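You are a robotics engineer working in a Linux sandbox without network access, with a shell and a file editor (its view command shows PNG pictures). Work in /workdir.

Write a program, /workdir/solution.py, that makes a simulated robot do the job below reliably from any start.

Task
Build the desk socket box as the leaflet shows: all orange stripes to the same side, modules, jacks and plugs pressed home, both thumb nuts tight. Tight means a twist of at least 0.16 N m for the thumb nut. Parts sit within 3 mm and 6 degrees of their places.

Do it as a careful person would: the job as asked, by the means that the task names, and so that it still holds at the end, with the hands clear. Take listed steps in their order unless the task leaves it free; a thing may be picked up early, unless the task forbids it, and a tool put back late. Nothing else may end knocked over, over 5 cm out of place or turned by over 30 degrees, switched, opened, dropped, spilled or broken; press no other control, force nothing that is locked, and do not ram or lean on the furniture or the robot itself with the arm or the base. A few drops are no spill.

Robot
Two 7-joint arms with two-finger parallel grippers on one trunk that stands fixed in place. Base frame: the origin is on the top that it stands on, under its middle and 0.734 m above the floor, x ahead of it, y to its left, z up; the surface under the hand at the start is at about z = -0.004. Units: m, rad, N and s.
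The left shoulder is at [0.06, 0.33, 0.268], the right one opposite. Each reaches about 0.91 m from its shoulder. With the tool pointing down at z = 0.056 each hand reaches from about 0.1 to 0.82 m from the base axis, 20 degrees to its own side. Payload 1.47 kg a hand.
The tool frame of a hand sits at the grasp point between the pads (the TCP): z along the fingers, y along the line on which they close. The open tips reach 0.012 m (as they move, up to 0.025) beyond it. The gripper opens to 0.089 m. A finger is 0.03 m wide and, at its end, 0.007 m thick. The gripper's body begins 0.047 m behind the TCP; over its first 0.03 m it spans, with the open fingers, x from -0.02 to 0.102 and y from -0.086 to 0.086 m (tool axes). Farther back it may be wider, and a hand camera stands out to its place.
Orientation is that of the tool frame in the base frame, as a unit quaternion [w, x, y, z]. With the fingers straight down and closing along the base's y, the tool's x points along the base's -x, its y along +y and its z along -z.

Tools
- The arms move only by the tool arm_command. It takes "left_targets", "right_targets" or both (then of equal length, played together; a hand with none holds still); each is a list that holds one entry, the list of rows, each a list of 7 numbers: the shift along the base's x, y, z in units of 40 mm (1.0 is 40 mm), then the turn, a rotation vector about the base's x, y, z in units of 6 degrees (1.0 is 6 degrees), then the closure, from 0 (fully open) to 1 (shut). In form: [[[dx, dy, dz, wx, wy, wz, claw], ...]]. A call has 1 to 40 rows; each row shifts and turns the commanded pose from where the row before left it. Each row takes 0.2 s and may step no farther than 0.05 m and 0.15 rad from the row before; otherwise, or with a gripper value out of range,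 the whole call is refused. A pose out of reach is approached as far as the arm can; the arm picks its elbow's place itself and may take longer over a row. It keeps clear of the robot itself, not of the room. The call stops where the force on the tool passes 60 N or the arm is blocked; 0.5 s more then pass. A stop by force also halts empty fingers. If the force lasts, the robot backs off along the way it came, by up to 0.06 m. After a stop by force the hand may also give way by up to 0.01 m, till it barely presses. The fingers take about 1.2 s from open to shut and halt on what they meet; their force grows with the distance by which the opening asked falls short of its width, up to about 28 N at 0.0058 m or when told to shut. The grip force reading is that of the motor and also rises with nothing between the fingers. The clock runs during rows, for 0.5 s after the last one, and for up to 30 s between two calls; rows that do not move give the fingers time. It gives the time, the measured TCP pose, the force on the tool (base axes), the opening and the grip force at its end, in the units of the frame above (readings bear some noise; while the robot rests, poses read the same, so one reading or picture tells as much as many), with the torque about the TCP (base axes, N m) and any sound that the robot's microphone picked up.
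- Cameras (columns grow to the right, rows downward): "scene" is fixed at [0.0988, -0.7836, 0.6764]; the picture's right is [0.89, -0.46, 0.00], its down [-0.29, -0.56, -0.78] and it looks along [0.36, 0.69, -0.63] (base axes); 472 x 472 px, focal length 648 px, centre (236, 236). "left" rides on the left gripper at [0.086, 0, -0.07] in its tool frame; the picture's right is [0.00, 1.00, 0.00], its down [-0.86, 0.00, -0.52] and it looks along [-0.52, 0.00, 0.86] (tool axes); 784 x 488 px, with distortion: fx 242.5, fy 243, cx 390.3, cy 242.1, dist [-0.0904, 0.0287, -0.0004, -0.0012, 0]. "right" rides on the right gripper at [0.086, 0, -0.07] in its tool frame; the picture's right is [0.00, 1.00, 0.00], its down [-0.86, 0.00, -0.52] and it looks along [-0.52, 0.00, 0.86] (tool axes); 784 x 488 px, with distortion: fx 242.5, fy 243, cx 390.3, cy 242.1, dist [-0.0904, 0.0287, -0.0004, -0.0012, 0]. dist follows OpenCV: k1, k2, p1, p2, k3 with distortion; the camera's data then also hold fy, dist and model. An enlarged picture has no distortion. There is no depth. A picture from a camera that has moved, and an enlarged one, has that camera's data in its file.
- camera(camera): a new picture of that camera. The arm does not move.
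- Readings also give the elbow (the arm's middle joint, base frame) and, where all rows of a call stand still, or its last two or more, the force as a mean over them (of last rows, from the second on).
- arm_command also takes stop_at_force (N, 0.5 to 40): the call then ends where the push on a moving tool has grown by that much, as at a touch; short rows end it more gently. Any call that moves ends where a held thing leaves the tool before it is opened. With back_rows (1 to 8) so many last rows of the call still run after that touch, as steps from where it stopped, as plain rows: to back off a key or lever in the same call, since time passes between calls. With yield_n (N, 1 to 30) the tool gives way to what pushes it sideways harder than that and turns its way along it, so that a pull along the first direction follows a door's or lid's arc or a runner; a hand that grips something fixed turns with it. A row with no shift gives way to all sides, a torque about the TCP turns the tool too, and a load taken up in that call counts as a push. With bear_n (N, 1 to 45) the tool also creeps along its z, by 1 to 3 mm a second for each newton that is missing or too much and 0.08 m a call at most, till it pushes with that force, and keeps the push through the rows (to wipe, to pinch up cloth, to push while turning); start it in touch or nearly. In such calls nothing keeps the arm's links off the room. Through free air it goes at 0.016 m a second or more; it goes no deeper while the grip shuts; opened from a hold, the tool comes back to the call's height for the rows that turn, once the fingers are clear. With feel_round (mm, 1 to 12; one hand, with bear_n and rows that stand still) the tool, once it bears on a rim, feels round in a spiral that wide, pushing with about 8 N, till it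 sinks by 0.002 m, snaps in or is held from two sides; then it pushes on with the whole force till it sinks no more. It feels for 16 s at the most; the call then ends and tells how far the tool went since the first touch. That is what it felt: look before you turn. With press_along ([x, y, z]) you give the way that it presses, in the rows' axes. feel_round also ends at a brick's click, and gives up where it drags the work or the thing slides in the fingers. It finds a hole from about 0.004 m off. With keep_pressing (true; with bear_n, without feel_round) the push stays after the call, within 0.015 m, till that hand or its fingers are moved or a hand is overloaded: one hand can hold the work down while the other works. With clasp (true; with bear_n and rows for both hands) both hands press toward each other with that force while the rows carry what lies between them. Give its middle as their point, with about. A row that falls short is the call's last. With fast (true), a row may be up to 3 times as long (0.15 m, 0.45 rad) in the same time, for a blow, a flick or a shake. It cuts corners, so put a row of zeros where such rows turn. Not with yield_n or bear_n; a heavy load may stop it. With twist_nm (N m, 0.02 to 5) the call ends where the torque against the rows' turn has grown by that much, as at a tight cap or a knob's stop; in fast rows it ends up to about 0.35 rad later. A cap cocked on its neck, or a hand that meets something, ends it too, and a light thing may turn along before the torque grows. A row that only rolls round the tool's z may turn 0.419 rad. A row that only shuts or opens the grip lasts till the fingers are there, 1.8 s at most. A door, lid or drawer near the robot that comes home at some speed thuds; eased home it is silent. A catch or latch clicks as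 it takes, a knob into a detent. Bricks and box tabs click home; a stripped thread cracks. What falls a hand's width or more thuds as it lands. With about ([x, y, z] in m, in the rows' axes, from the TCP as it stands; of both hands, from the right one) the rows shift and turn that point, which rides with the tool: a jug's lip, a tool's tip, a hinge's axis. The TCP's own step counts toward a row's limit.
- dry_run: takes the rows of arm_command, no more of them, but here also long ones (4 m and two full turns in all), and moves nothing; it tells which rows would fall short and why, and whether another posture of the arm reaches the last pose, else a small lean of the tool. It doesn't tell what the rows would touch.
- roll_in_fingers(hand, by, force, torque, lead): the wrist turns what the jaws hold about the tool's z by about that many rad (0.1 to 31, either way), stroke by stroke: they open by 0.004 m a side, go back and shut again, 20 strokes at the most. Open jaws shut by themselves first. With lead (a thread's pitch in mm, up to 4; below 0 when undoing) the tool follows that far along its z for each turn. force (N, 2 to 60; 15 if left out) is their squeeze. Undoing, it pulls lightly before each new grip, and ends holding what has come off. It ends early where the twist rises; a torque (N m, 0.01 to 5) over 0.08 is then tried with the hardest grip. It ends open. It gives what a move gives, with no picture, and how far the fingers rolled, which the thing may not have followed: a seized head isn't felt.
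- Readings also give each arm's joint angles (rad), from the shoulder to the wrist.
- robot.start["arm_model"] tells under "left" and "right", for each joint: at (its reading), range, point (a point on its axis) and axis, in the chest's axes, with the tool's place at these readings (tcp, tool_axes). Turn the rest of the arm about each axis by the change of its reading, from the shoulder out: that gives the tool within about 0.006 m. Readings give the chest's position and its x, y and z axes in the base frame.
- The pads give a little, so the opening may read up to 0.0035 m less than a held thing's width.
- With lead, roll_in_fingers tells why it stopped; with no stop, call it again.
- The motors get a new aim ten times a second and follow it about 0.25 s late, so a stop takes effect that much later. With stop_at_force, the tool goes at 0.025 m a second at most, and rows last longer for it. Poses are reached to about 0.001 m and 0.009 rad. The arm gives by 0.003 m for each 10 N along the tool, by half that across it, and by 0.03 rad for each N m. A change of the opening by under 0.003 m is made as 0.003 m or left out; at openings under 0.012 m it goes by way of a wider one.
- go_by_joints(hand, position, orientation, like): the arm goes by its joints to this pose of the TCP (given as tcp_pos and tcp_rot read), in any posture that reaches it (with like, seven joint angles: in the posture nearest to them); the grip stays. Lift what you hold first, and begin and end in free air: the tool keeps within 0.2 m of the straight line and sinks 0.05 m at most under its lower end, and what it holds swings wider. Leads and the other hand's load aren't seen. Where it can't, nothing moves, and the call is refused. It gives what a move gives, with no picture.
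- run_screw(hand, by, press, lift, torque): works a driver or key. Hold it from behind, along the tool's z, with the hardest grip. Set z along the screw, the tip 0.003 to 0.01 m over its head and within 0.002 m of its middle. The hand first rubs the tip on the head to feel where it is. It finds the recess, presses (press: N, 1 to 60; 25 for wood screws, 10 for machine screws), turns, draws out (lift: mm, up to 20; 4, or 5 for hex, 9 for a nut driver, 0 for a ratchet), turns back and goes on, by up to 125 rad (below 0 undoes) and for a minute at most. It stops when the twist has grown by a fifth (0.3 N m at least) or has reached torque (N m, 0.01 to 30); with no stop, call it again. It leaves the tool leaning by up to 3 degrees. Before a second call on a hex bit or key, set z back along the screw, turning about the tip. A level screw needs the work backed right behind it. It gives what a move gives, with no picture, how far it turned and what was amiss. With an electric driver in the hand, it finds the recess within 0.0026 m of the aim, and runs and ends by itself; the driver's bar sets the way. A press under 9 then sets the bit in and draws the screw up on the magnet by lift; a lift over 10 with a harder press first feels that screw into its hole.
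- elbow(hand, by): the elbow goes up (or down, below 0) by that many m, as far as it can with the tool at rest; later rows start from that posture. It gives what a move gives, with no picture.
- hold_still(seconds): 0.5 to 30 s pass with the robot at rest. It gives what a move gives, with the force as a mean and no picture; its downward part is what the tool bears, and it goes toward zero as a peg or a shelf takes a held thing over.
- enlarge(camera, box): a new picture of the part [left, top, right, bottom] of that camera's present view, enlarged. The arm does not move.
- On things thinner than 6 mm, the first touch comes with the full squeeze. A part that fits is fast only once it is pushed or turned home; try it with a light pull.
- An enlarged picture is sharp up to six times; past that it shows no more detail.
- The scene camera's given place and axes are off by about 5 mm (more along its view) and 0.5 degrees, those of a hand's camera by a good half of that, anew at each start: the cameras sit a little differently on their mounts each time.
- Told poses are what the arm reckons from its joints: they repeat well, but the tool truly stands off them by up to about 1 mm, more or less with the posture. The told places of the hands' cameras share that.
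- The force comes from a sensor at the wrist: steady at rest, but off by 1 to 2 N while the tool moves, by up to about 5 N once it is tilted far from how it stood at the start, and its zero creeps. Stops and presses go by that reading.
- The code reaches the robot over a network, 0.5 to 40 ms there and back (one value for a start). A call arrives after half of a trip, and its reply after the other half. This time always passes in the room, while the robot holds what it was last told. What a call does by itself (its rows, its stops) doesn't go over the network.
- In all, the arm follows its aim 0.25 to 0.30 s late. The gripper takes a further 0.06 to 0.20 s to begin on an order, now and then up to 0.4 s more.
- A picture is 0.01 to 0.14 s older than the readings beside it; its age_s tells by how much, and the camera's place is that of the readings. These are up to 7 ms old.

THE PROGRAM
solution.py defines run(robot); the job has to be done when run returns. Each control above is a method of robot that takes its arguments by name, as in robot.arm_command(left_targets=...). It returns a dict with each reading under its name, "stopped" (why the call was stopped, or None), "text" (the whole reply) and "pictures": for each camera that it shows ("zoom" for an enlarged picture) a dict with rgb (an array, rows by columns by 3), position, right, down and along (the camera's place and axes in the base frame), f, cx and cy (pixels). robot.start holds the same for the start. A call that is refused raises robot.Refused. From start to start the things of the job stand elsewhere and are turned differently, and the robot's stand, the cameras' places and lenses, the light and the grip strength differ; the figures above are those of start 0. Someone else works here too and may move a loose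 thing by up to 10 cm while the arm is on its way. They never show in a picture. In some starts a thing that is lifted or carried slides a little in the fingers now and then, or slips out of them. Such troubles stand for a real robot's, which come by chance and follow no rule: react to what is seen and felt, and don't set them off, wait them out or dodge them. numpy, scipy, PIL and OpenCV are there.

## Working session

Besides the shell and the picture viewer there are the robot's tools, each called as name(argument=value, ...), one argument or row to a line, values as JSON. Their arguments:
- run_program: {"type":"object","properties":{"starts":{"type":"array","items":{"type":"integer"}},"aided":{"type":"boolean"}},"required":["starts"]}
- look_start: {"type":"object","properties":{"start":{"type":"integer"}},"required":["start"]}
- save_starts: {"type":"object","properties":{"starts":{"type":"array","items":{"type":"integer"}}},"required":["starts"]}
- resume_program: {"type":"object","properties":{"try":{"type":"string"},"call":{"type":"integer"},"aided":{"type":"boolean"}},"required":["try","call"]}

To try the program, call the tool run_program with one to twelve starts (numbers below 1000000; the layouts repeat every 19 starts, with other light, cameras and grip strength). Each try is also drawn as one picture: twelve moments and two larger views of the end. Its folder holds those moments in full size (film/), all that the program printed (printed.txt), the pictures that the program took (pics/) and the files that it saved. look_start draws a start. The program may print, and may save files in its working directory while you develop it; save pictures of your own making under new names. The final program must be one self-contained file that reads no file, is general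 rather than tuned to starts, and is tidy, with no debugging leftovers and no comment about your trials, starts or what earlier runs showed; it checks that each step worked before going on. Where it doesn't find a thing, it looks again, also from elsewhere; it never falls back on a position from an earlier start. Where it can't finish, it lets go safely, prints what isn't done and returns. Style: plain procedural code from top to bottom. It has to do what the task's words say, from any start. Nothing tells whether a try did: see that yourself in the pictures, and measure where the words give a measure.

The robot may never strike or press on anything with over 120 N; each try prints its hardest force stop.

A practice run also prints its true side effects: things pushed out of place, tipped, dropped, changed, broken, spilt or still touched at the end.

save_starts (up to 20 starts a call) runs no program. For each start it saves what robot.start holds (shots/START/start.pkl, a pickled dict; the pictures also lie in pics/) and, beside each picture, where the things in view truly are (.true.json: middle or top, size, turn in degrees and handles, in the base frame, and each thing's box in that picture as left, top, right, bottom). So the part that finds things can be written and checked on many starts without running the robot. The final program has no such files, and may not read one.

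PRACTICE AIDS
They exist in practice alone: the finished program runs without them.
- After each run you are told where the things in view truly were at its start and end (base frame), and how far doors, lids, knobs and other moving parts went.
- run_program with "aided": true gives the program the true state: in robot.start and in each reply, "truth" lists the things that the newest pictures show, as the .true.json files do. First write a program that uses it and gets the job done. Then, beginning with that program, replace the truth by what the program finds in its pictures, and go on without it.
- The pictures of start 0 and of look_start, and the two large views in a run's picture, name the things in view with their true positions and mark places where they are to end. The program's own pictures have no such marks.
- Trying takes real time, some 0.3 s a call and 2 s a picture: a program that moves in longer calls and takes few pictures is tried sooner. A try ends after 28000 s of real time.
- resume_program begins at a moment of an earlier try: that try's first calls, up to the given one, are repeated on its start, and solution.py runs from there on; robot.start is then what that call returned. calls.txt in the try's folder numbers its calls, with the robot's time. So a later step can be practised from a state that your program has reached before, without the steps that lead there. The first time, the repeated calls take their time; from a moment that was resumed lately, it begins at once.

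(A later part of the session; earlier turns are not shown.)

```bash
cd /workdir; cat src/70_plan.py src/80_handle.py
```

```text
# ---------------------------------------------------------------- choosing grasps

SPARE = 0.012  # how much wider than a part the fingers come down on it
RELAY = 2.0  # the cost of putting a part down to take it anew


def grasps_across(part, closing, box):
    """Poses of the tool that close along an axis on a box of a part, each with its width, its flaws and its direction."""
    width, face = np.abs(closing) @ (box[1] - box[0]), box * (1 - np.abs(closing))
    cover, area = grid(*face, np.ptp(face, axis=0).max() / 16) - face.mean(0), np.prod(box[1] - box[0]) / width
    first, sideways = X if closing[2] else -Z, np.linspace(-10, 10, 9 if part.name == "thumb nut" else 5) * MM
    for angle in np.arange(0, 360, 5) * DEG:
        axes = turn(closing * angle) @ np.column_stack([np.cross(closing, first), closing, first])
        points = cover @ axes
        shifts, depths = (v.ravel() for v in np.meshgrid(sideways, points[:, 2].min() + np.r_[4:13:1.5, 14:30:3] * MM))
        held = (np.abs(points[:, 0] - shifts[:, None]) < 0.014) & (np.abs(points[:, 2] - depths[:, None] + 0.019) < 0.018)
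        share = held / np.maximum(held.sum(1, keepdims=True), 1)
        middles = share @ points
        leverage = np.sqrt(np.maximum(share @ (points ** 2).sum(1) - (middles ** 2).sum(1), 1e-12))
        aside = np.linalg.norm((middles @ axes.T + face.mean(0) - part.shape["middle"])[:, :2], axis=1)
        flaws = (3 * MM / leverage) ** 2 + 20e-6 / (held.mean(1) * area + 1e-9) + (aside / 0.012) ** 2 + (shifts / 0.025) ** 2 + (depths / 0.06) ** 2
        places = np.column_stack([shifts, 0 * shifts, depths - tip_of(width)]) @ axes.T + face.mean(0) + np.abs(closing) * box.mean(0)
        yield [(pose(axes, place), width, flaw) for place, flaw in zip(places, flaws) if flaw < 3]


def grasps_of(part):
    """Many poses of the tool on a part; those of a group differ only by a shift."""
    if part.kind.grasps is None:
        box = part.shape["boxes"][part.kind.grip]
        ways_to_close = [(X, box), (Y, box)]
        if part.name == "thumb nut":
            ways_to_close = [(Y, np.array([(-3.2, -12.1, 6), (3.2, 12.1, 14)]) * MM)]
        if part.name in JACKS:
            ways_to_close.append((Z, np.array([part.shape["boxes"][0, 0], (*part.shape["boxes"][0, 1, :2], box[1, 2])])))
        groups = [group for closing, box in ways_to_close for sign in (-1, 1) for group in grasps_across(part, sign * closing, box)]
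        found = [(*grasp, i) for i, group in enumerate(groups) for grasp in group]
        part.kind.grasps = Record(**dict(zip(("poses", "widths", "flaws", "groups"), map(np.array, zip(*found)))))
    return part.kind.grasps


def some_of(grasps, chosen):
    return Record(**{key: values[chosen] for key, values in vars(grasps).items()})


def alike(part, t):
    """The poses in which a part looks the same as in t."""
    return np.array([t @ pose(turn(Z * 2 * np.pi * i / part.kind.turns)) for i in range(part.kind.turns)])


def heights(tools, widths):
    """How high the lowest point of the shut hand is at each pose."""
    lowest = np.zeros(len(tools))
    for width in np.unique(widths):
        middles, radii = hand_balls(width)
        same = widths == width
        lowest[same] = (tools[same, 2, :3] @ middles.T - radii - 2 * MM * (radii > 0.01)).min(1) + tools[same, 2, 3]
    return lowest - 2.2 * MM * np.abs(2 * tools[:, 2, 0] * tools[:, 2, 2])


def hold_costs(cell, part, poses, grasps, spare=SPARE, ease=8 * MM):
    """What it costs each arm to hold a part at each of some poses by each grasp; without end where it can't."""
    costs = np.full((len(poses), 2, len(grasps.poses)), np.inf)
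    upward = np.einsum("ni,gij->ngj", poses[:, 2, :3], grasps.poses[:, :3, :3])
    n, g = np.nonzero((upward[..., 2] < -0.05) & (np.abs(upward[..., 1]) < 0.3))
    above = heights(poses[n] @ grasps.poses[g], grasps.widths[g]) > cell.desk + 2 * MM
    n, g = n[above], g[above]
    tools, gap = poses[n] @ grasps.poses[g], np.zeros(len(n))
    boxes = [box for box in obstacles(cell, part) if box[1][1, 2] != cell.desk]
    tall = [box for box in boxes if apply(box[0], box[1][1])[2] > 0.09]
    for width in np.unique(grasps.widths[g]):
        same = grasps.widths[g] == width
        checks = ((0, width, boxes), (0, width + spare, boxes), (0.04, width + spare, tall), (0.085, width + spare, tall))
        gap[same] = np.min([hand_gaps(shifted(tools[same], Z * rise), opening, some, ease) for rise, opening, some in checks], 0)
    n, g, tools, gap = (v[gap > 0] for v in (n, g, tools, gap))
    if len(n):
        _, first, group = np.unique(n * 10 ** 6 + grasps.groups[g], return_index=True, return_inverse=True)
        for side, arm in enumerate(cell.arms):
            q, slack = joints_for(arm, tools[first])
            lifted, slack_lifted = joints_for(arm, shifted(tools[first], Z * 0.085), q)
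            other = parked_solids(other_of(cell, arm))
            apart = np.min([arm_gaps(arm, q, boxes + other), arm_gaps(arm, lifted, tall + other), hand_gaps(tools[first], WIDEST, other)], 0)
            room = np.minimum(gap * 8 * MM / ease, apart[group] - 5 * MM)
            lean = np.arccos(np.clip(-tools[:, 2, 2], -1, 1))
            costs[n, side, g] = strain(np.minimum(slack, slack_lifted)[group], room) + lean ** 2 + misgiving(arm, tools)
    return costs


def free_spots(cell, part, count):
    """Poses by chance in which a part could rest in the open, well within the desk."""
    places = grid((0.13, -0.47, 0), (0.52, 0.37, 0), 0.015) + Z * (cell.desk + 0.01)
    size = np.linalg.norm(part.shape["hi"] - part.shape["lo"]) / 2
    room = room_at(places, solids(cell, part) + obstacles(cell)[-2:] + cell.reserved, size + 0.06) - size
    chance = np.clip(room - 0.012, 1e-6, None) ** 3
    rests = part.shape["rests"]
    likely = np.array([1 + 6 * (t[2, 2] > 0.99) + 6 * (abs(t[2, :3] @ part.kind.lies) > 0.9) for t in rests])
    picks = zip(cell.dice.choice(places, count, p=chance / chance.sum()), cell.dice.choice(len(rests), count, p=likely / likely.sum()))
    spots = []
    for place, i in picks:
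        t = pose(turn(Z * cell.dice.uniform(0, 2 * np.pi))) @ rests[i]
        spots.append(shifted(t, (place - apply(t, part.shape["middle"])) * (1, 1, 0) + Z * cell.desk))
    return np.array(spots)


def seat_costs(cell, part, seats, grasps):
    """The costs of bringing a part to each of the seats; an upright hand, or else one with its camera on top, sees them best."""
    camera_side = grasps.poses[:, 2, 0]
    slant = np.where(camera_side > 0, 2.5, 12) * camera_side ** 2 + 1.5 * np.abs(camera_side)
    costs = hold_costs(cell, part, shifted(seats, Z * part.kind.proud), grasps, 6 * MM, 3 * MM)
    if part.name == "thumb nut":  # an upright hand turns it on through the next two of its like poses
        slant = np.where(np.abs(camera_side) < 1e-4, 0, np.inf)
        costs = np.max([np.roll(costs, i, 0) for i in range(3)], 0)
    return costs + slant + grasps.flaws


def plan_move(cell, part, seats):
    """The next move of a part on its best way to one of the seats, at once or by a spot on the desk; without seats, its best grasp."""
    grasps, starts = grasps_of(part), alike(part, part.pose)
    here = hold_costs(cell, part, starts, grasps) + grasps.flaws
    goals, there = (seats, seat_costs(cell, part, seats, grasps)) if len(seats) else (starts, here)
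    onward = there
    if len(seats) and (here.min(0) + there.min(0)).min() > RELAY + there.min() + 1.0:
        fits = [heights(t @ grasps.poses, grasps.widths) > 2.5 * MM for t in part.shape["rests"]]
        order = np.argsort(grasps.flaws + np.minimum(here.min((0, 1)), 9) + np.minimum(there.min((0, 1)), 9))
        marks = np.column_stack([grasps.groups, *fits, np.isfinite(here).any((0, 1)), np.isfinite(there).any((0, 1))])
        few = order[np.unique(marks[order], axis=0, return_index=True)[1]]
        grasps, here, there = some_of(grasps, few), here[..., few], there[..., few]
        spots = free_spots(cell, part, 150)
        costs, onward = hold_costs(cell, part, spots, grasps), there
        for _ in range(3):
            from_spots = (costs + grasps.flaws + onward.min(0)).min((1, 2))
            onward = np.vstack([there, costs + RELAY + from_spots[:, None, None]])
        goals = np.vstack([seats, spots])
    total = here.min(0) + onward.min(0)
    side, g = np.unravel_index(np.argmin(total), total.shape)
    log("plan", part.name, total[side, g], "direct", (here.min(0) + there.min(0)).min(), "here", here.min(), "there", there.min())  # dev
    if np.isinf(total[side, g]):
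        raise Setback("found no way to carry the %s" % part.name)
    goal = np.argmin(onward[:, side, g])
    return Record(arm=cell.arms[side], start=starts[np.argmin(here[:, side, g])], grasp=grasps.poses[g], width=grasps.widths[g],
                  goal=goals[goal], seat=goal if goal < len(seats) else None)


def spot_for_load(cell, arm):
    """Where the held part is best put down as it sits in the fingers; if need be, it is let go a little over the desk."""
    grasp = Record(poses=inverse(arm.in_hand)[None], widths=np.array([arm.width]), groups=np.zeros(1, int))
    spots = free_spots(cell, arm.held, 600)
    costs = np.min([hold_costs(cell, arm.held, shifted(spots, Z * lift), grasp)[:, cell.arms.index(arm), 0] + 600 * lift
                    for lift in (0, 5 * MM, 15 * MM)], 0)
    if np.isinf(costs.min()):
        raise Setback("found no place to put the %s down" % arm.held.name)
    return spots[np.argmin(costs + 2 * np.linalg.norm(spots[:, :3, 3] - arm.tool[:3, 3], axis=1))]
# ---------------------------------------------------------------- picking up and putting down

def around(shape, t, margin):
    return apply(t, corners(shape["lo"] - margin, shape["hi"] + margin))


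def descend(cell, arm, target, force, slowly=6 * MM):
    """Moves the tool over the target and down to it, the last bit slowly, or till it touches something."""
    over = shifted(target, Z * max(arm.tool[2, 3] - target[2, 3] - 2 * MM, 0))
    near = shifted(target, Z * min(slowly, over[2, 3] - target[2, 3]))
    rows = rows_through(arm.tool, [over, near], arm.opening, 5 * MM) + rows_through(near, [target], arm.opening, 1.5 * MM)
    return command(cell, arm, rows, stop_at_force=force)


def rise(cell, arm, height):
    return glide(cell, arm, shifted(arm.tool, Z * min(height, 6 * MM)), shifted(arm.tool, Z * height), stride=0.015)


def nearest_alike(part, t, wanted):
    """Pose t, or one in which the part looks the same, nearest to the wanted pose."""
    return min(alike(part, t), key=lambda other: off_by(other, wanted))


def inspect(cell, arm, part):
    """Looks closely at a part on the desk and at its surroundings; it has to be there, and be what it seemed."""
    middle = centre_of(part)
    take_in(cell, view_of(cell, arm, middle + corners((-0.07, -0.07, 0), (0.07, 0.07, 0))))
    if part.pose is None or np.linalg.norm(centre_of(part) - middle) > 0.02:
        raise Setback("the %s isn't where it was" % part.name)
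    view = view_of(cell, arm, around(part.shape, part.pose, 8 * MM))
    judge_paints(cell, view, part)
    names = [name for name in MODULES if MODULES[name] == MODULES.get(part.name)] or [part.name]
    rating, name, t = best_turned(view, names, settled(cell, part.shape, part.pose), (3 * MM, 3 * MM, 1 * MM, 0, 0, 5 * DEG))
    log("inspect", part.name, "->", name, rating, (t[:3, 3] - part.pose[:3, 3]) / MM, turn_between(part.pose, t) / DEG)  # dev
    if name != part.name or rating < 0.7 * SURE:
        lose(part)
        raise Setback("the %s isn't what it seemed" % part.name)
    part.pose, part.rating = t, rating


def look_at_load(cell, arm):
    """Finds how the held part sits in the fingers; it counts as having slid only where that fits the picture much better."""
    part, middle = arm.held, apply(arm.in_hand, arm.held.shape["middle"])
    view = view_of(cell, arm, around(part.shape, arm.tool @ arm.in_hand, 8 * MM))
    view["camera"] = arm.camera
    set_screens(view, [(np.eye(4), box) for box in hand_screens(arm.width)])
    span = np.array([4 * MM, 0.8 * MM, 4 * MM, 1.5 * DEG, 6 * DEG, 1.5 * DEG])
    t, share = fit_pose(view, part.shape, arm.in_hand, 0.3 * span, (0.15 * MM, 0.1 * MM, 0.15 * MM, 0.2 * DEG, 0.2 * DEG, 0.1 * DEG))
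    slides = [np.array([x * MM, 0, z * MM, 0, angle * DEG, 0]) for x, z in ((0, 0), (0, 7), (-6, 3), (6, 3)) for angle in (-11, 0, 11)]
    slid, better = max((fit_pose(view, part.shape, nudged(arm.in_hand, slide, middle), span, 0.4 * span) for slide in slides),
                       key=lambda fit: fit[1] - 3 * off_by(fit[0], t))
    log("load", part.name, share, (apply(t, part.shape["middle"]) - middle) / MM, turn_between(arm.in_hand, t) / DEG, "or", better, (apply(slid, part.shape["middle"]) - middle) / MM, turn_between(arm.in_hand, slid)[1] / DEG)  # dev
    if better > share + 0.15 + 3 * off_by(slid, t):
        log("SLID")  # dev
        t, share = slid, better
    if share < 0.4:
        raise Setback("can't see how the %s sits in the fingers" % part.name)
    arm.in_hand = nearest_alike(part, t, arm.in_hand)


def pick(cell, part, move):
    """Takes a part from the desk by the planned grasp."""
    arm, tool = move.arm, move.start @ move.grasp
    lowest = heights(tool[None], np.array([move.width]))[0]
    reach(cell, arm, shifted(tool, Z * (max(top_of(part.shape, part.pose) + 0.012, cell.desk + 0.048) - lowest)), move.width + SPARE)
    inspect(cell, arm, part)
    start = nearest_alike(part, part.pose, move.start)
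    tool = start @ move.grasp
    if off_by(start, move.start) > 0.035 or hand_gaps(tool[None], move.width + SPARE, obstacles(cell, part))[0] < -1 * MM:
        raise Setback("the %s needs another grasp" % part.name)
    arrived(arm, descend(cell, arm, tool, 6), tool, 3.5 * MM)
    set_opening(cell, arm, 0)
    log("gripped", part.name, arm.width / MM, "of", move.width / MM, "off", (arm.tool[:3, 3] - tool[:3, 3]) / MM, turn_between(tool, arm.tool) / DEG, arm.force, DEV["reply"][arm.hand + "_grip_force"])  # dev
    if not -4.5 * MM < arm.width - move.width < 1.5 * MM:
        lose(part)
        raise Setback("the fingers missed the %s" % part.name)
    arm.held, arm.in_hand, arm.grip_width = part, inverse(arm.tool) @ start, arm.width
    arm.in_hand = nudged(arm.in_hand, np.r_[0, -apply(arm.in_hand, move.grasp[:3, 3])[1], 0, np.cross(arm.in_hand[:3, :3] @ move.grasp[:3, 1], Y)], np.zeros(3))
    lose(part)
    if rise(cell, arm, 0.05)["stopped"]:
        raise Setback("the %s didn't come up" % part.name)
    look_at_load(cell, arm)


def let_go(cell, arm, spare):
    """Opens the fingers by a little and draws them up off the part, which stays as it is."""
    part = arm.held
    part.pose, part.rating, arm.held = arm.tool @ arm.in_hand, SURE, None
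    set_opening(cell, arm, min(arm.width + 1.5 * MM + spare, WIDEST))
    rise(cell, arm, max(top_of(part.shape, part.pose) + 0.012 - heights(arm.tool[None], np.array([arm.width]))[0], 0.012))


def put_down(cell, arm, spot):
    """Sets the held part down on the desk in this pose."""
    part = arm.held
    reach(cell, arm, shifted(spot, Z * 0.05) @ inverse(arm.in_hand))
    look_at_load(cell, arm)
    take_in(cell, view_of(cell, arm, apply(spot, part.shape["middle"]) + corners((-0.06, -0.06, 0), (0.06, 0.06, 0))))
    tool, boxes = spot @ inverse(arm.in_hand), solids(cell)
    if min(hand_gaps(tool[None], arm.width + SPARE, boxes)[0], load_gaps(tool[None], part.shape, arm.in_hand, boxes)[0]) < -1 * MM:
        raise Setback("there is no room to put the %s down" % part.name)
    descend(cell, arm, shifted(tool, -Z * 3 * MM), 3, 7 * MM)
    log("put down", part.name, (arm.tool[2, 3] - tool[2, 3]) / MM, arm.force)  # dev
    if arm.tool[2, 3] > tool[2, 3] + 0.018:
        raise Setback("something lies where the %s was to be put down" % part.name)
    let_go(cell, arm, SPARE)
    part.pose = shifted(part.pose, Z * (cell.desk - bottom_of(part.shape, part.pose)))


# ---------------------------------------------------------------- seating and pressing

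FIRMEST = 47  # N, more than any push fit takes


def look_at_seat(cell, arm, seat, *ignore):
    """Fixes the housing's pose from a close picture of what is round a seat."""
    housing, middle = cell.housing, seat[:3, 3] * (1, 1, 0) + Z * 0.05
    at_end = abs(middle[0]) > 0.15
    view = view_of(cell, arm, apply(housing.pose, middle + corners((-0.04, -0.036, -0.05 * at_end), (0.04, 0.036, 0))))
    screen_off(cell, view, housing, *seated_parts(cell), *ignore)
    shape, guess = dict(assembly(cell, *ignore), middle=middle, spacing=2.5 * MM), shifted(housing.pose, Z * (cell.desk - housing.pose[2, 3]))
    t, share = fit_pose(view, shape, guess, (5 * MM, 5 * MM, 0.7 * MM, 0, 0, 1.5 * DEG), (4 * MM, 4 * MM, 0.4 * MM, 0, 0, 1 * DEG))
    log("seat seen", share, (apply(t, middle) - apply(guess, middle)) / MM, turn_between(housing.pose, t)[2] / DEG)  # dev
    if share < 0.4:
        housing.rating = SURE
        raise Setback("the housing isn't where it was")
    move_housing(cell, t)
    return view


def over_seat(cell, arm, seat, height, outward=0.0):
    """The pose of the tool that holds its part this high over the seat."""
    return cell.housing.pose @ seat @ pose(place=(outward, 0, height)) @ inverse(arm.in_hand)


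def height_over(cell, arm, seat):
    return (arm.tool @ arm.in_hand)[2, 3] - (cell.housing.pose @ seat)[2, 3]


def line_up(cell, arm, seat):
    """Brings the held part just over where it enters, checking both by sight."""
    entry = arm.held.kind.entry
    reach(cell, arm, over_seat(cell, arm, seat, entry + 0.014))
    for _ in range(3):
        look_at_load(cell, arm)
        look_at_seat(cell, arm, seat)
        if off_by(arm.tool, over_seat(cell, arm, seat, entry + 0.014)) < 3.5 * MM:
            break
        travel(cell, arm, over_seat(cell, arm, seat, entry + 0.014))
    room = hand_gaps(over_seat(cell, arm, seat, arm.held.kind.proud)[None], arm.width + 3 * MM, obstacles(cell))[0]
    if room < -1.5 * MM:
        raise Setback("the %s sits badly in the fingers" % arm.held.name)
    glide(cell, arm, *[over_seat(cell, arm, seat, entry + height) for height in (9 * MM, 3.5 * MM)], stride=2 * MM, stop_at_force=8)


def insert(cell, arm, seat):
    """Lowers the held part into its seat, feeling for the hole where it meets a rim; tells whether it may be let go."""
    kind = arm.held.kind
    stages = [(kind.entry + 1.5 * MM, 0), (kind.entry - 4 * MM, 0), (kind.proud, 0)]
    if arm.held.name == "end cap":  # a cap keeps outward on its stud to pass the housing's edge
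        stages[2:] = [(kind.entry - 6 * MM, 1 * MM), (kind.entry - 12 * MM, 1 * MM), (kind.entry - 20 * MM, 0), (-2 * MM, 0)]
    log("lined up", (inverse(cell.housing.pose @ seat) @ arm.tool @ arm.in_hand)[:3, 3] / MM, turn_between(cell.housing.pose @ seat, arm.tool @ arm.in_hand) / DEG, "lean", np.arccos(-arm.tool[2, 2]) / DEG)  # dev
    glide(cell, arm, *[over_seat(cell, arm, seat, *stage) for stage in stages], stride=1.6 * MM, stop_at_force=12)
    log("inserted", (inverse(cell.housing.pose @ seat) @ arm.tool @ arm.in_hand)[:3, 3] / MM, arm.force)  # dev
    for force in (14, 20, 26):
        height = height_over(cell, arm, seat)
        if height < kind.guided:
            break
        if force > 14 and height > kind.entry - 3 * MM:
            stay(cell, arm, 3, bear_n=10, feel_round=3, press_along=[0, 0, -1])
            log("felt", (inverse(cell.housing.pose @ seat) @ arm.tool @ arm.in_hand)[:3, 3] / MM, arm.force)  # dev
        else:
            nudge(cell, arm, Z * (stages[-1][0] - height - 0.4 * MM * (force - 10)), 1.6 * MM, stop_at_force=force)
            log("pushed", (inverse(cell.housing.pose @ seat) @ arm.tool @ arm.in_hand)[:3, 3] / MM, arm.force)  # dev
    return height_over(cell, arm, seat) < kind.guided


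def press_poses(part):
    """Poses of the tool whose finger tips stand on the middle of a part's top; on the switch they stand either side of the rocker."""
    top = part.shape["boxes"][part.kind.grip, 1, 2] if part.name in MODULES else part.shape["hi"][2]
    width, yaws = (0.028, (90, 270)) if part.name == "switch module" else (0.0, range(0, 360, 30))
    stances = [(0, 0), (0, -6), (0, 6)] + [(lean, -12.5 * np.sign(lean)) for lean in (-40, -30, -20, -10, 10, 20, 30)]
    found = [(pose(turn(Z * yaw * DEG) @ DOWN @ turn(Y * lean * DEG), Z * (top + 3.5 * MM)) @ pose(place=(-x * MM, 0, 3.5 * MM - tip_of(width))),
              width, 0.01 * x ** 2 + 0.5 * (yaw % 90 > 0)) for yaw in yaws for lean, x in stances]
    poses, widths, flaws = map(np.array, zip(*found))
    return Record(poses=poses, widths=widths, flaws=flaws, groups=np.arange(len(poses)))


def push_till_snap(cell, arm, unloaded):
    """Pushes straight down, harder and harder till a snap is heard or the force is spent, and eases off."""
    pushed, snaps = np.zeros(3), cell.heard.count("snap")
    for _ in range(12):
        force = arm.force - unloaded
        if force[2] > FIRMEST or cell.heard.count("snap") > snaps:
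            break
        step = force * (0.5 * MM, 0.5 * MM, 0) - Z * 4.5 * MM
        arm.opening = arm.width if arm.opening else 0.0  # loaded fingers are left as they stand
        pushed = (pushed + step) * (not nudge(cell, arm, step, 1.3 * MM)["stopped"])
        log("pressed", arm.tool[:3, 3] / MM, arm.force - unloaded, arm.width / MM, pushed / MM)  # dev
    nudge(cell, arm, Z * 4 * MM - pushed, 6 * MM)


def press(cell, part):
    """Presses a part home with the finger tips, and then feels that it has stayed down."""
    presses, home = press_poses(part), cell.housing.pose @ part.seat
    costs = hold_costs(cell, part, home[None], presses, 0, 2 * MM)[0] + presses.flaws + part.setbacks * cell.dice.random(len(presses.poses))
    costs += [[3 * off_by(arm.tool, home @ t) for t in presses.poses] for arm in cell.arms]
    side, best = np.unravel_index(np.argmin(costs), costs.shape)
    if np.isinf(costs[side, best]):
        raise Setback("found no way to press the %s" % part.name)
    arm, tool = cell.arms[side], home @ presses.poses[best]
    reach(cell, arm, shifted(tool, Z * (part.kind.entry + 4 * MM)), presses.widths[best])
    unloaded = arm.force
    for pushes in range(4):
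        descend(cell, arm, shifted(tool, -Z * 6 * MM), 4, 0.016)
        proud = arm.tool[2, 3] - tool[2, 3]
        log("press touch", (arm.tool[:3, 3] - tool[:3, 3]) / MM, arm.force - unloaded)  # dev
        part.home = -3 * MM < proud < 2.2 * MM if "snap" in cell.heard else pushes > 1 and abs(proud) < 1 * MM
        if part.home or proud < -3 * MM or pushes == 3:
            break
        push_till_snap(cell, arm, unloaded)
    rise(cell, arm, 0.02)
    if proud < -3 * MM:
        lose(part)
    if not part.home:
        raise Setback("the %s isn't home" % part.name)
```

```bash
cd /workdir; cat src/85_nuts.py src/87_room.py src/90_job.py
```

```text
# ---------------------------------------------------------------- the thumb nuts

NUT_GRIP = 4.5 * MM  # how far down a nut the finger tips take it
NUT_OPENING = 0.031
TWIST = 0.28  # N m, with a reserve over the 0.16 asked for
LEAD = 1 * MM
START_TURN = 60 * DEG


def turning_pose(cell, seat, yaw, shift, height):
    """The tool on a nut at this height over its seat, shifted along the fingers' width."""
    level_of_tool = seat[:3, 3] + Z * (max(height, 0.5 * MM) + SHAPES["thumb nut"]["hi"][2] - NUT_GRIP + tip_of(0.024))
    return cell.housing.pose @ pose(turn(Z * yaw) @ DOWN, level_of_tool) @ pose(place=X * shift)


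def longest_stroke(cell, nut, seat):
    """The arm, the shift and the yaws of the longest clockwise stroke in which the hand keeps off everything."""
    yaws, found = -np.arange(0, 360, 5) * DEG, []
    for shift in (0, -9 * MM, 9 * MM):
        tools = np.array([turning_pose(cell, seat, yaw, shift, 0) for yaw in yaws])
        grasps = Record(poses=tools, widths=np.full(len(yaws), 0.024), groups=np.arange(len(yaws)))
        for arm, costs in zip(cell.arms, hold_costs(cell, nut, pose()[None], grasps, NUT_OPENING - 0.024, 1 * MM)[0]):
            for first, yaw in enumerate(yaws):
                free = np.roll(costs, -first)[:49]
                steps = (np.logical_and.accumulate(free < 3).sum() - 1) // 6 * 6
                found += [(steps - free[:steps + 1].mean() - 200 * abs(shift), arm, shift, yaw + yaws[:steps + 1])] * bool(steps > 0)
    if not found:
        raise Setback("there is no room to turn the nut")
    return max(found, key=lambda stroke: stroke[0])[1:]


def nut_height(cell, arm, nut, seat):
    """Sees how high the nut stands on its stud."""
    view = look_at_seat(cell, arm, seat, nut)
    screen_off(cell, view, nut, cell.housing, *[part for part in cell.parts if part.name == "end cap"])
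    home = cell.housing.pose @ seat
    guesses = [home @ pose(turn(Z * yaw * DEG), Z * height * MM) for yaw in (0, 10, 20) for height in (1, 5)]
    t, share = max((fit_pose(view, nut.shape, guess, (1 * MM, 1 * MM, 3 * MM, 0, 0, 6 * DEG), (0.2 * MM, 0.2 * MM, 0.01, 0, 0, 0.3)) for guess in guesses), key=lambda fit: fit[1])
    log("nut seen", share, (inverse(home) @ t)[:3, 3] / MM, turn_between(home, t)[2] / DEG % 30)  # dev
    if share < 0.45:
        lose(nut)
        raise Setback("the nut isn't on its stud")
    nut.pose = t
    return t[2, 3] - home[2, 3]


def start_nut(cell, arm, seat):
    """Sets the held nut on its stud and turns it under a light push; tells whether it then stands a pull."""
    glide(cell, arm, *[over_seat(cell, arm, seat, height) for height in (10 * MM, 2 * MM)], stride=1.3 * MM, stop_at_force=5)
    log("nut touch", (inverse(cell.housing.pose @ seat) @ arm.tool @ arm.in_hand)[:3, 3] / MM)  # dev
    if height_over(cell, arm, seat) > arm.held.kind.guided:
        stay(cell, arm, 3, bear_n=6, feel_round=3, press_along=[0, 0, -1])
        log("nut felt", (inverse(cell.housing.pose @ seat) @ arm.tool @ arm.in_hand)[:3, 3] / MM)  # dev
    unloaded, axis = arm.force, (arm.tool @ arm.in_hand)[:3, 3]
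    glide(cell, arm, *[nudged(arm.tool, np.r_[0, 0, -3 * MM, 0, 0, -angle], axis) for angle in np.linspace(0, START_TURN, 8)], stride=1.6 * MM)
    nudge(cell, arm, Z * 6 * MM, 1.6 * MM)
    pull = unloaded[2] - arm.force[2]
    log("nut pull", pull, (inverse(cell.housing.pose @ seat) @ arm.tool @ arm.in_hand)[:3, 3] / MM)  # dev
    nudge(cell, arm, -Z * 3 * MM, 1.6 * MM)
    return pull > 2


def tighten(cell, nut):
    """Screws a started nut down stroke by stroke, till it has twice stood up to the full twist."""
    seat = nut.seat
    arm, shift, yaws = longest_stroke(cell, nut, seat)
    log("strokes", arm.hand, shift, yaws[[0, -1]] / DEG)  # dev
    reach(cell, arm, turning_pose(cell, seat, yaws[0], shift, 0.02), NUT_OPENING)
    height, stands, unseen = 0.0, 0, np.inf
    for _ in range(int(10 * 2 * np.pi / np.ptp(yaws))):
        if unseen > 6 or stands:
            height, unseen = nut_height(cell, arm, nut, seat), 0.0
        if stands == 2:
            break
        poses = [turning_pose(cell, seat, yaw, shift, height - LEAD * (yaws[0] - yaw) / (2 * np.pi)) for yaw in np.arange(yaws[0], yaws[-1] - DEG, -7.5 * DEG)]
        if off_by(arm.tool, poses[0]) > 1.5 * MM:
            glide(cell, arm, poses[0], stride=4 * MM, stop_at_force=6)
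        set_opening(cell, arm, 0)
        stopped = glide(cell, arm, *poses[1:], twist_nm=TWIST)["stopped"]
        done = int(np.argmin([off_by(arm.tool, t) for t in poses]))
        log("stroke", done * 7.5, bool(stopped), height / MM, arm.force, arm.moment[2], arm.width / MM, DEV["reply"][arm.hand + "_grip_force"], (arm.tool[:3, 3] - poses[done][:3, 3]) / MM)  # dev
        stands = (stands * (done < 5) + 1) * bool(stopped)
        height, unseen = height - LEAD * done / 48, unseen + done * 7.5 * DEG
        set_opening(cell, arm, NUT_OPENING)
        back = [turning_pose(cell, seat, yaw, shift, height) for yaw in np.linspace(yaws[0] - done * 7.5 * DEG, yaws[0], done // 3 + 2)[1:]]
        command(cell, arm, rows_through(arm.tool, back, arm.opening, 0.045, 0.44), fast=True)
    log("tightened", stands, height / MM)  # dev
    rise(cell, arm, 0.03)
    nut.home = stands == 2 and height < 1.2 * MM
    if not nut.home:
        raise Setback("the nut isn't tight")
# ---------------------------------------------------------------- making room

def loose_parts(cell):
    return [part for part in cell.parts if part.pose is not None and not part.seated]


def move_aside(cell, part):
    move = plan_move(cell, part, [])
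    pick(cell, part, move)
    put_down(cell, move.arm, spot_for_load(cell, move.arm))


def movable_parts(cell):
    """The loose parts that lie on the desk."""
    return [part for part in loose_parts(cell) if bottom_of(part.shape, part.pose) < cell.desk + 6 * MM]


def clear_round(cell, part):
    """Moves one of the nearer neighbours of a hemmed-in part aside."""
    apart = {other: np.linalg.norm(centre_of(other) - centre_of(part)) for other in movable_parts(cell) if other is not part}
    if min(apart.values(), default=1) < 0.13:
        move_aside(cell, min(apart, key=lambda other: apart[other] * cell.dice.uniform(1, 1.5)))


def cramped(cell, poses):
    """By how much the housing, at each of some poses, is too near the robot for an upright hand to work at ease."""
    spine = spread_over(poses, np.linspace(-STUD, STUD, 7)[:, None] * X * MM)
    posts = [(arm.shoulder, 0.26) for arm in cell.arms] + [(np.zeros(3), 0.16)]
    return np.max([radius - np.linalg.norm((spine - post)[..., :2], axis=2).min(1) for post, radius in posts], 0)


def plan_slide(cell):
    """The shortest slide that takes the housing into the open: the poses on its way, and the parts that lie in it."""
    start = cell.housing.pose
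    steps = np.array([(x, y, 0, 0, 0, yaw) for x, y, _ in grid((-0.17, -0.17, 0), (0.17, 0.17, 0), 0.02) for yaw in np.arange(-24, 25, 6) * DEG])
    ways = np.array([[nudged(start, step * share, start[:3, 3]) for share in np.linspace(0, 1, 6)] for step in steps])
    ends = spread_over(ways[:, -1], np.array([-0.186 * X, 0.186 * X]))[..., :2]
    good = (cramped(cell, ways[:, -1]) < 0) & ((ends > (0.05, -0.5)) & (ends < (0.52, 0.4))).all((1, 2))
    steps, ways = steps[good], ways[good]
    balls = np.array([(x, 0, 10, 40) for x in np.linspace(-150, 150, 11)] + [(x, y, 5, 12) for x in (-176, 176) for y in (-28, 28)]) * MM

    def meets(boxes):
        gap = gaps(ways.reshape(-1, 4, 4), balls[:, :3], balls[:, 3], boxes).reshape(len(ways), -1)
        return gap[:, 1:].min(1) < np.minimum(gap[:, 0], 8 * MM)

    movable = movable_parts(cell)
    blocked = np.array([meets([(part.pose, box, 0) for box in part.shape["boxes"]]) for part in movable]).reshape(len(movable), len(ways))
    costs = np.linalg.norm(steps * (1, 1, 0, 0, 0, 0.15), axis=1) + 0.05 * blocked.sum(0)
    costs[meets(solids(cell, cell.housing, *cell.parts))] = np.inf
    if not np.isfinite(costs).any():
        raise Setback("found no better place for the housing")
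    best = np.argmin(costs)
    log("slide", steps[best], [part.name for part, hit in zip(movable, blocked[:, best]) if hit])  # dev
    return ways[best], [part for part, hit in zip(movable, blocked[:, best]) if hit]


def slide_housing(cell):
    """Takes the housing by its sides and slides it clear of the robot's feet."""
    housing, width = cell.housing, 0.066
    poses, in_the_way = plan_slide(cell)
    cell.reserved = [(t, housing.shape["boxes"][0], 0.015) for t in poses]
    for part in in_the_way:
        move_aside(cell, part)
    cell.reserved = []
    found = [pose(turn(Z * yaw) @ DOWN @ turn(Y * lean * DEG), (x * MM, 0, 0.03)) @ pose(place=-Z * tip_of(width))
             for yaw in (0, np.pi) for lean in (-30, -15, 0, 15) for x in range(-96, 97, 24)]
    grasps = Record(poses=np.array(found), widths=np.full(len(found), width), groups=np.arange(len(found)))
    costs = hold_costs(cell, housing, poses, grasps).max(0) + 15 * np.abs(grasps.poses[:, 0, 3])
    side, best = np.unravel_index(np.argmin(costs), costs.shape)
    if np.isinf(costs[side, best]):
        clear_round(cell, housing)
        raise Setback("found no hold on the housing")
    arm, tools = cell.arms[side], poses @ grasps.poses[best]
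    reach(cell, arm, shifted(tools[0], Z * 0.05), width + SPARE)
    housing.rating = SURE
    arrived(arm, descend(cell, arm, tools[0], 6), tools[0])
    set_opening(cell, arm, 0)
    glide(cell, arm, *tools[1:], stride=5 * MM, stop_at_force=20)
    log("slid", arm.width, arm.force, off_by(arm.tool, tools[-1]))  # dev
    move_housing(cell, arm.tool @ inverse(grasps.poses[best]))
    set_opening(cell, arm, width + SPARE)
    rise(cell, arm, 0.05)
# ---------------------------------------------------------------- the job

PATIENCE = 10  # how many setbacks one part may have


def get_bearings(cell):
    """Sees to it that the cameras are calibrated and that the housing's pose is sure; then looks for all the rest."""
    for arm in cell.arms:
        if arm.camera is arm.told_camera:
            park(cell, arm)
            calibrate(cell, arm)
    if cell.leaflet.pose is None:
        find_leaflet(cell)
    if cell.housing.rating < 1:
        search(cell, [cell.housing], 12)
        if cell.housing.pose is None:
            raise Setback("can't find the housing")
        measure_housing(cell)
        search(cell, cell.things, 10)
        log("FOUND", [(t.name, round(float(t.rating), 2)) for t in cell.things])  # dev
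        save_state(cell, "survey")  # dev


def free_hands(cell):
    """Draws the hands up out of whatever they were at, and puts down what they hold."""
    for arm in cell.arms:
        if arm.tool[2, 3] < cell.desk + 0.14:
            if not arm.held and arm.width > arm.opening + 2 * MM:
                set_opening(cell, arm, min(arm.width + 8 * MM, WIDEST))
            if "out of reach" in rise(cell, arm, 0.06)["text"]:
                nudge(cell, arm, 0.08 * unit((0.33, 0, 0.3) - arm.tool[:3, 3]), 0.01, stop_at_force=10)
    for arm in cell.arms:
        if arm.held:
            put_down(cell, arm, spot_for_load(cell, arm))


def fetch(cell, part, seat):
    """Gets a part into a hand that can seat it, taking it anew where that is needed; gives the arm and the seat, suitably turned."""
    seats = alike(part, seat)
    for _ in range(6):
        search(cell, [part], 6)
        if part.pose is None:
            raise Setback("can't find the %s" % part.name)
        try:
            move = plan_move(cell, part, cell.housing.pose @ seats)
        except Setback:
            clear_round(cell, part)
            raise
        pick(cell, part, move)
        if move.seat is not None:
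            return move.arm, seats[move.seat]
        put_down(cell, move.arm, move.goal)
    raise Setback("can't get a good hold on the %s" % part.name)


def place(cell, part, seat):
    """Brings a part from the desk into its seat, far enough to stay there."""
    arm, seat = fetch(cell, part, seat)
    for _ in range(3):
        line_up(cell, arm, seat)
        cell.heard = ""
        if start_nut(cell, arm, seat) if part.name == "thumb nut" else insert(cell, arm, seat):
            let_go(cell, arm, 6 * MM)
            part.seated, part.seat = True, seat
            return
        rise(cell, arm, part.kind.entry + 0.014 - height_over(cell, arm, seat))
    raise Setback("the %s didn't go in" % part.name)


def part_for(cell, name, seat):
    """The part that sits in a seat already, or else the nearest loose one of that name."""
    def distance(part):
        if part.seated:
            return -1 if np.allclose(part.seat[:3, 3], seat[:3, 3]) else np.inf
        if part.pose is None or cell.housing.pose is None:
            return 9 + part.setbacks
        return np.linalg.norm(part.pose[:3, 3] - (cell.housing.pose @ seat)[:3, 3]) + 0.3 * part.setbacks
    return min((part for part in cell.parts if part.name == name), key=distance)


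def do_step(cell, step):
    """Fits the parts of one of the leaflet's steps; one that gives trouble waits for the others. Tells whether all are home."""
    while True:
        todo = [(part_for(cell, name, seat), seat) for name, seat in step]
        part, seat = min(todo, key=lambda job: (job[0].home, not job[0].seated, job[0].setbacks // 3))
        if part.home or part.setbacks >= PATIENCE:
            return part.home
        try:
            free_hands(cell)
            get_bearings(cell)
            if cramped(cell, cell.housing.pose[None])[0] > 0.025:
                slide_housing(cell)
                get_bearings(cell)
            log("=====", part.name)  # dev
            if not part.seated:
                place(cell, part, seat)
                save_state(cell, "placed " + part.name)  # dev
            if part.name == "thumb nut":
                tighten(cell, part)
            elif part.name == "end cap":
                part.home = True
            else:
                press(cell, part)
            move_housing(cell, cell.housing.pose)
            for arm in cell.arms:
                arm.failed.clear()
            save_state(cell, "done " + part.name)  # dev
        except (Setback, cell.robot.Refused) as setback:
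            log("SETBACK", setback)  # dev
            part.setbacks += 1
            save_state(cell, "setback " + part.name)  # dev


def withdraw(cell):
    """Lets go of everything and takes the hands clear of the work."""
    for _ in range(5):
        try:
            free_hands(cell)
            for arm in cell.arms:
                park(cell, arm)
            return
        except (Setback, cell.robot.Refused) as setback:
            print("While withdrawing:", setback)


def run(robot):
    cell = new_cell(robot)
    for step in STEPS:
        if not do_step(cell, step):
            break
    dev_end(cell)  # dev
    withdraw(cell)
    undone = [part.name for part in cell.parts if not part.home]
    print("Not done: " + ", ".join(undone) if undone else "The socket box is built.")
```

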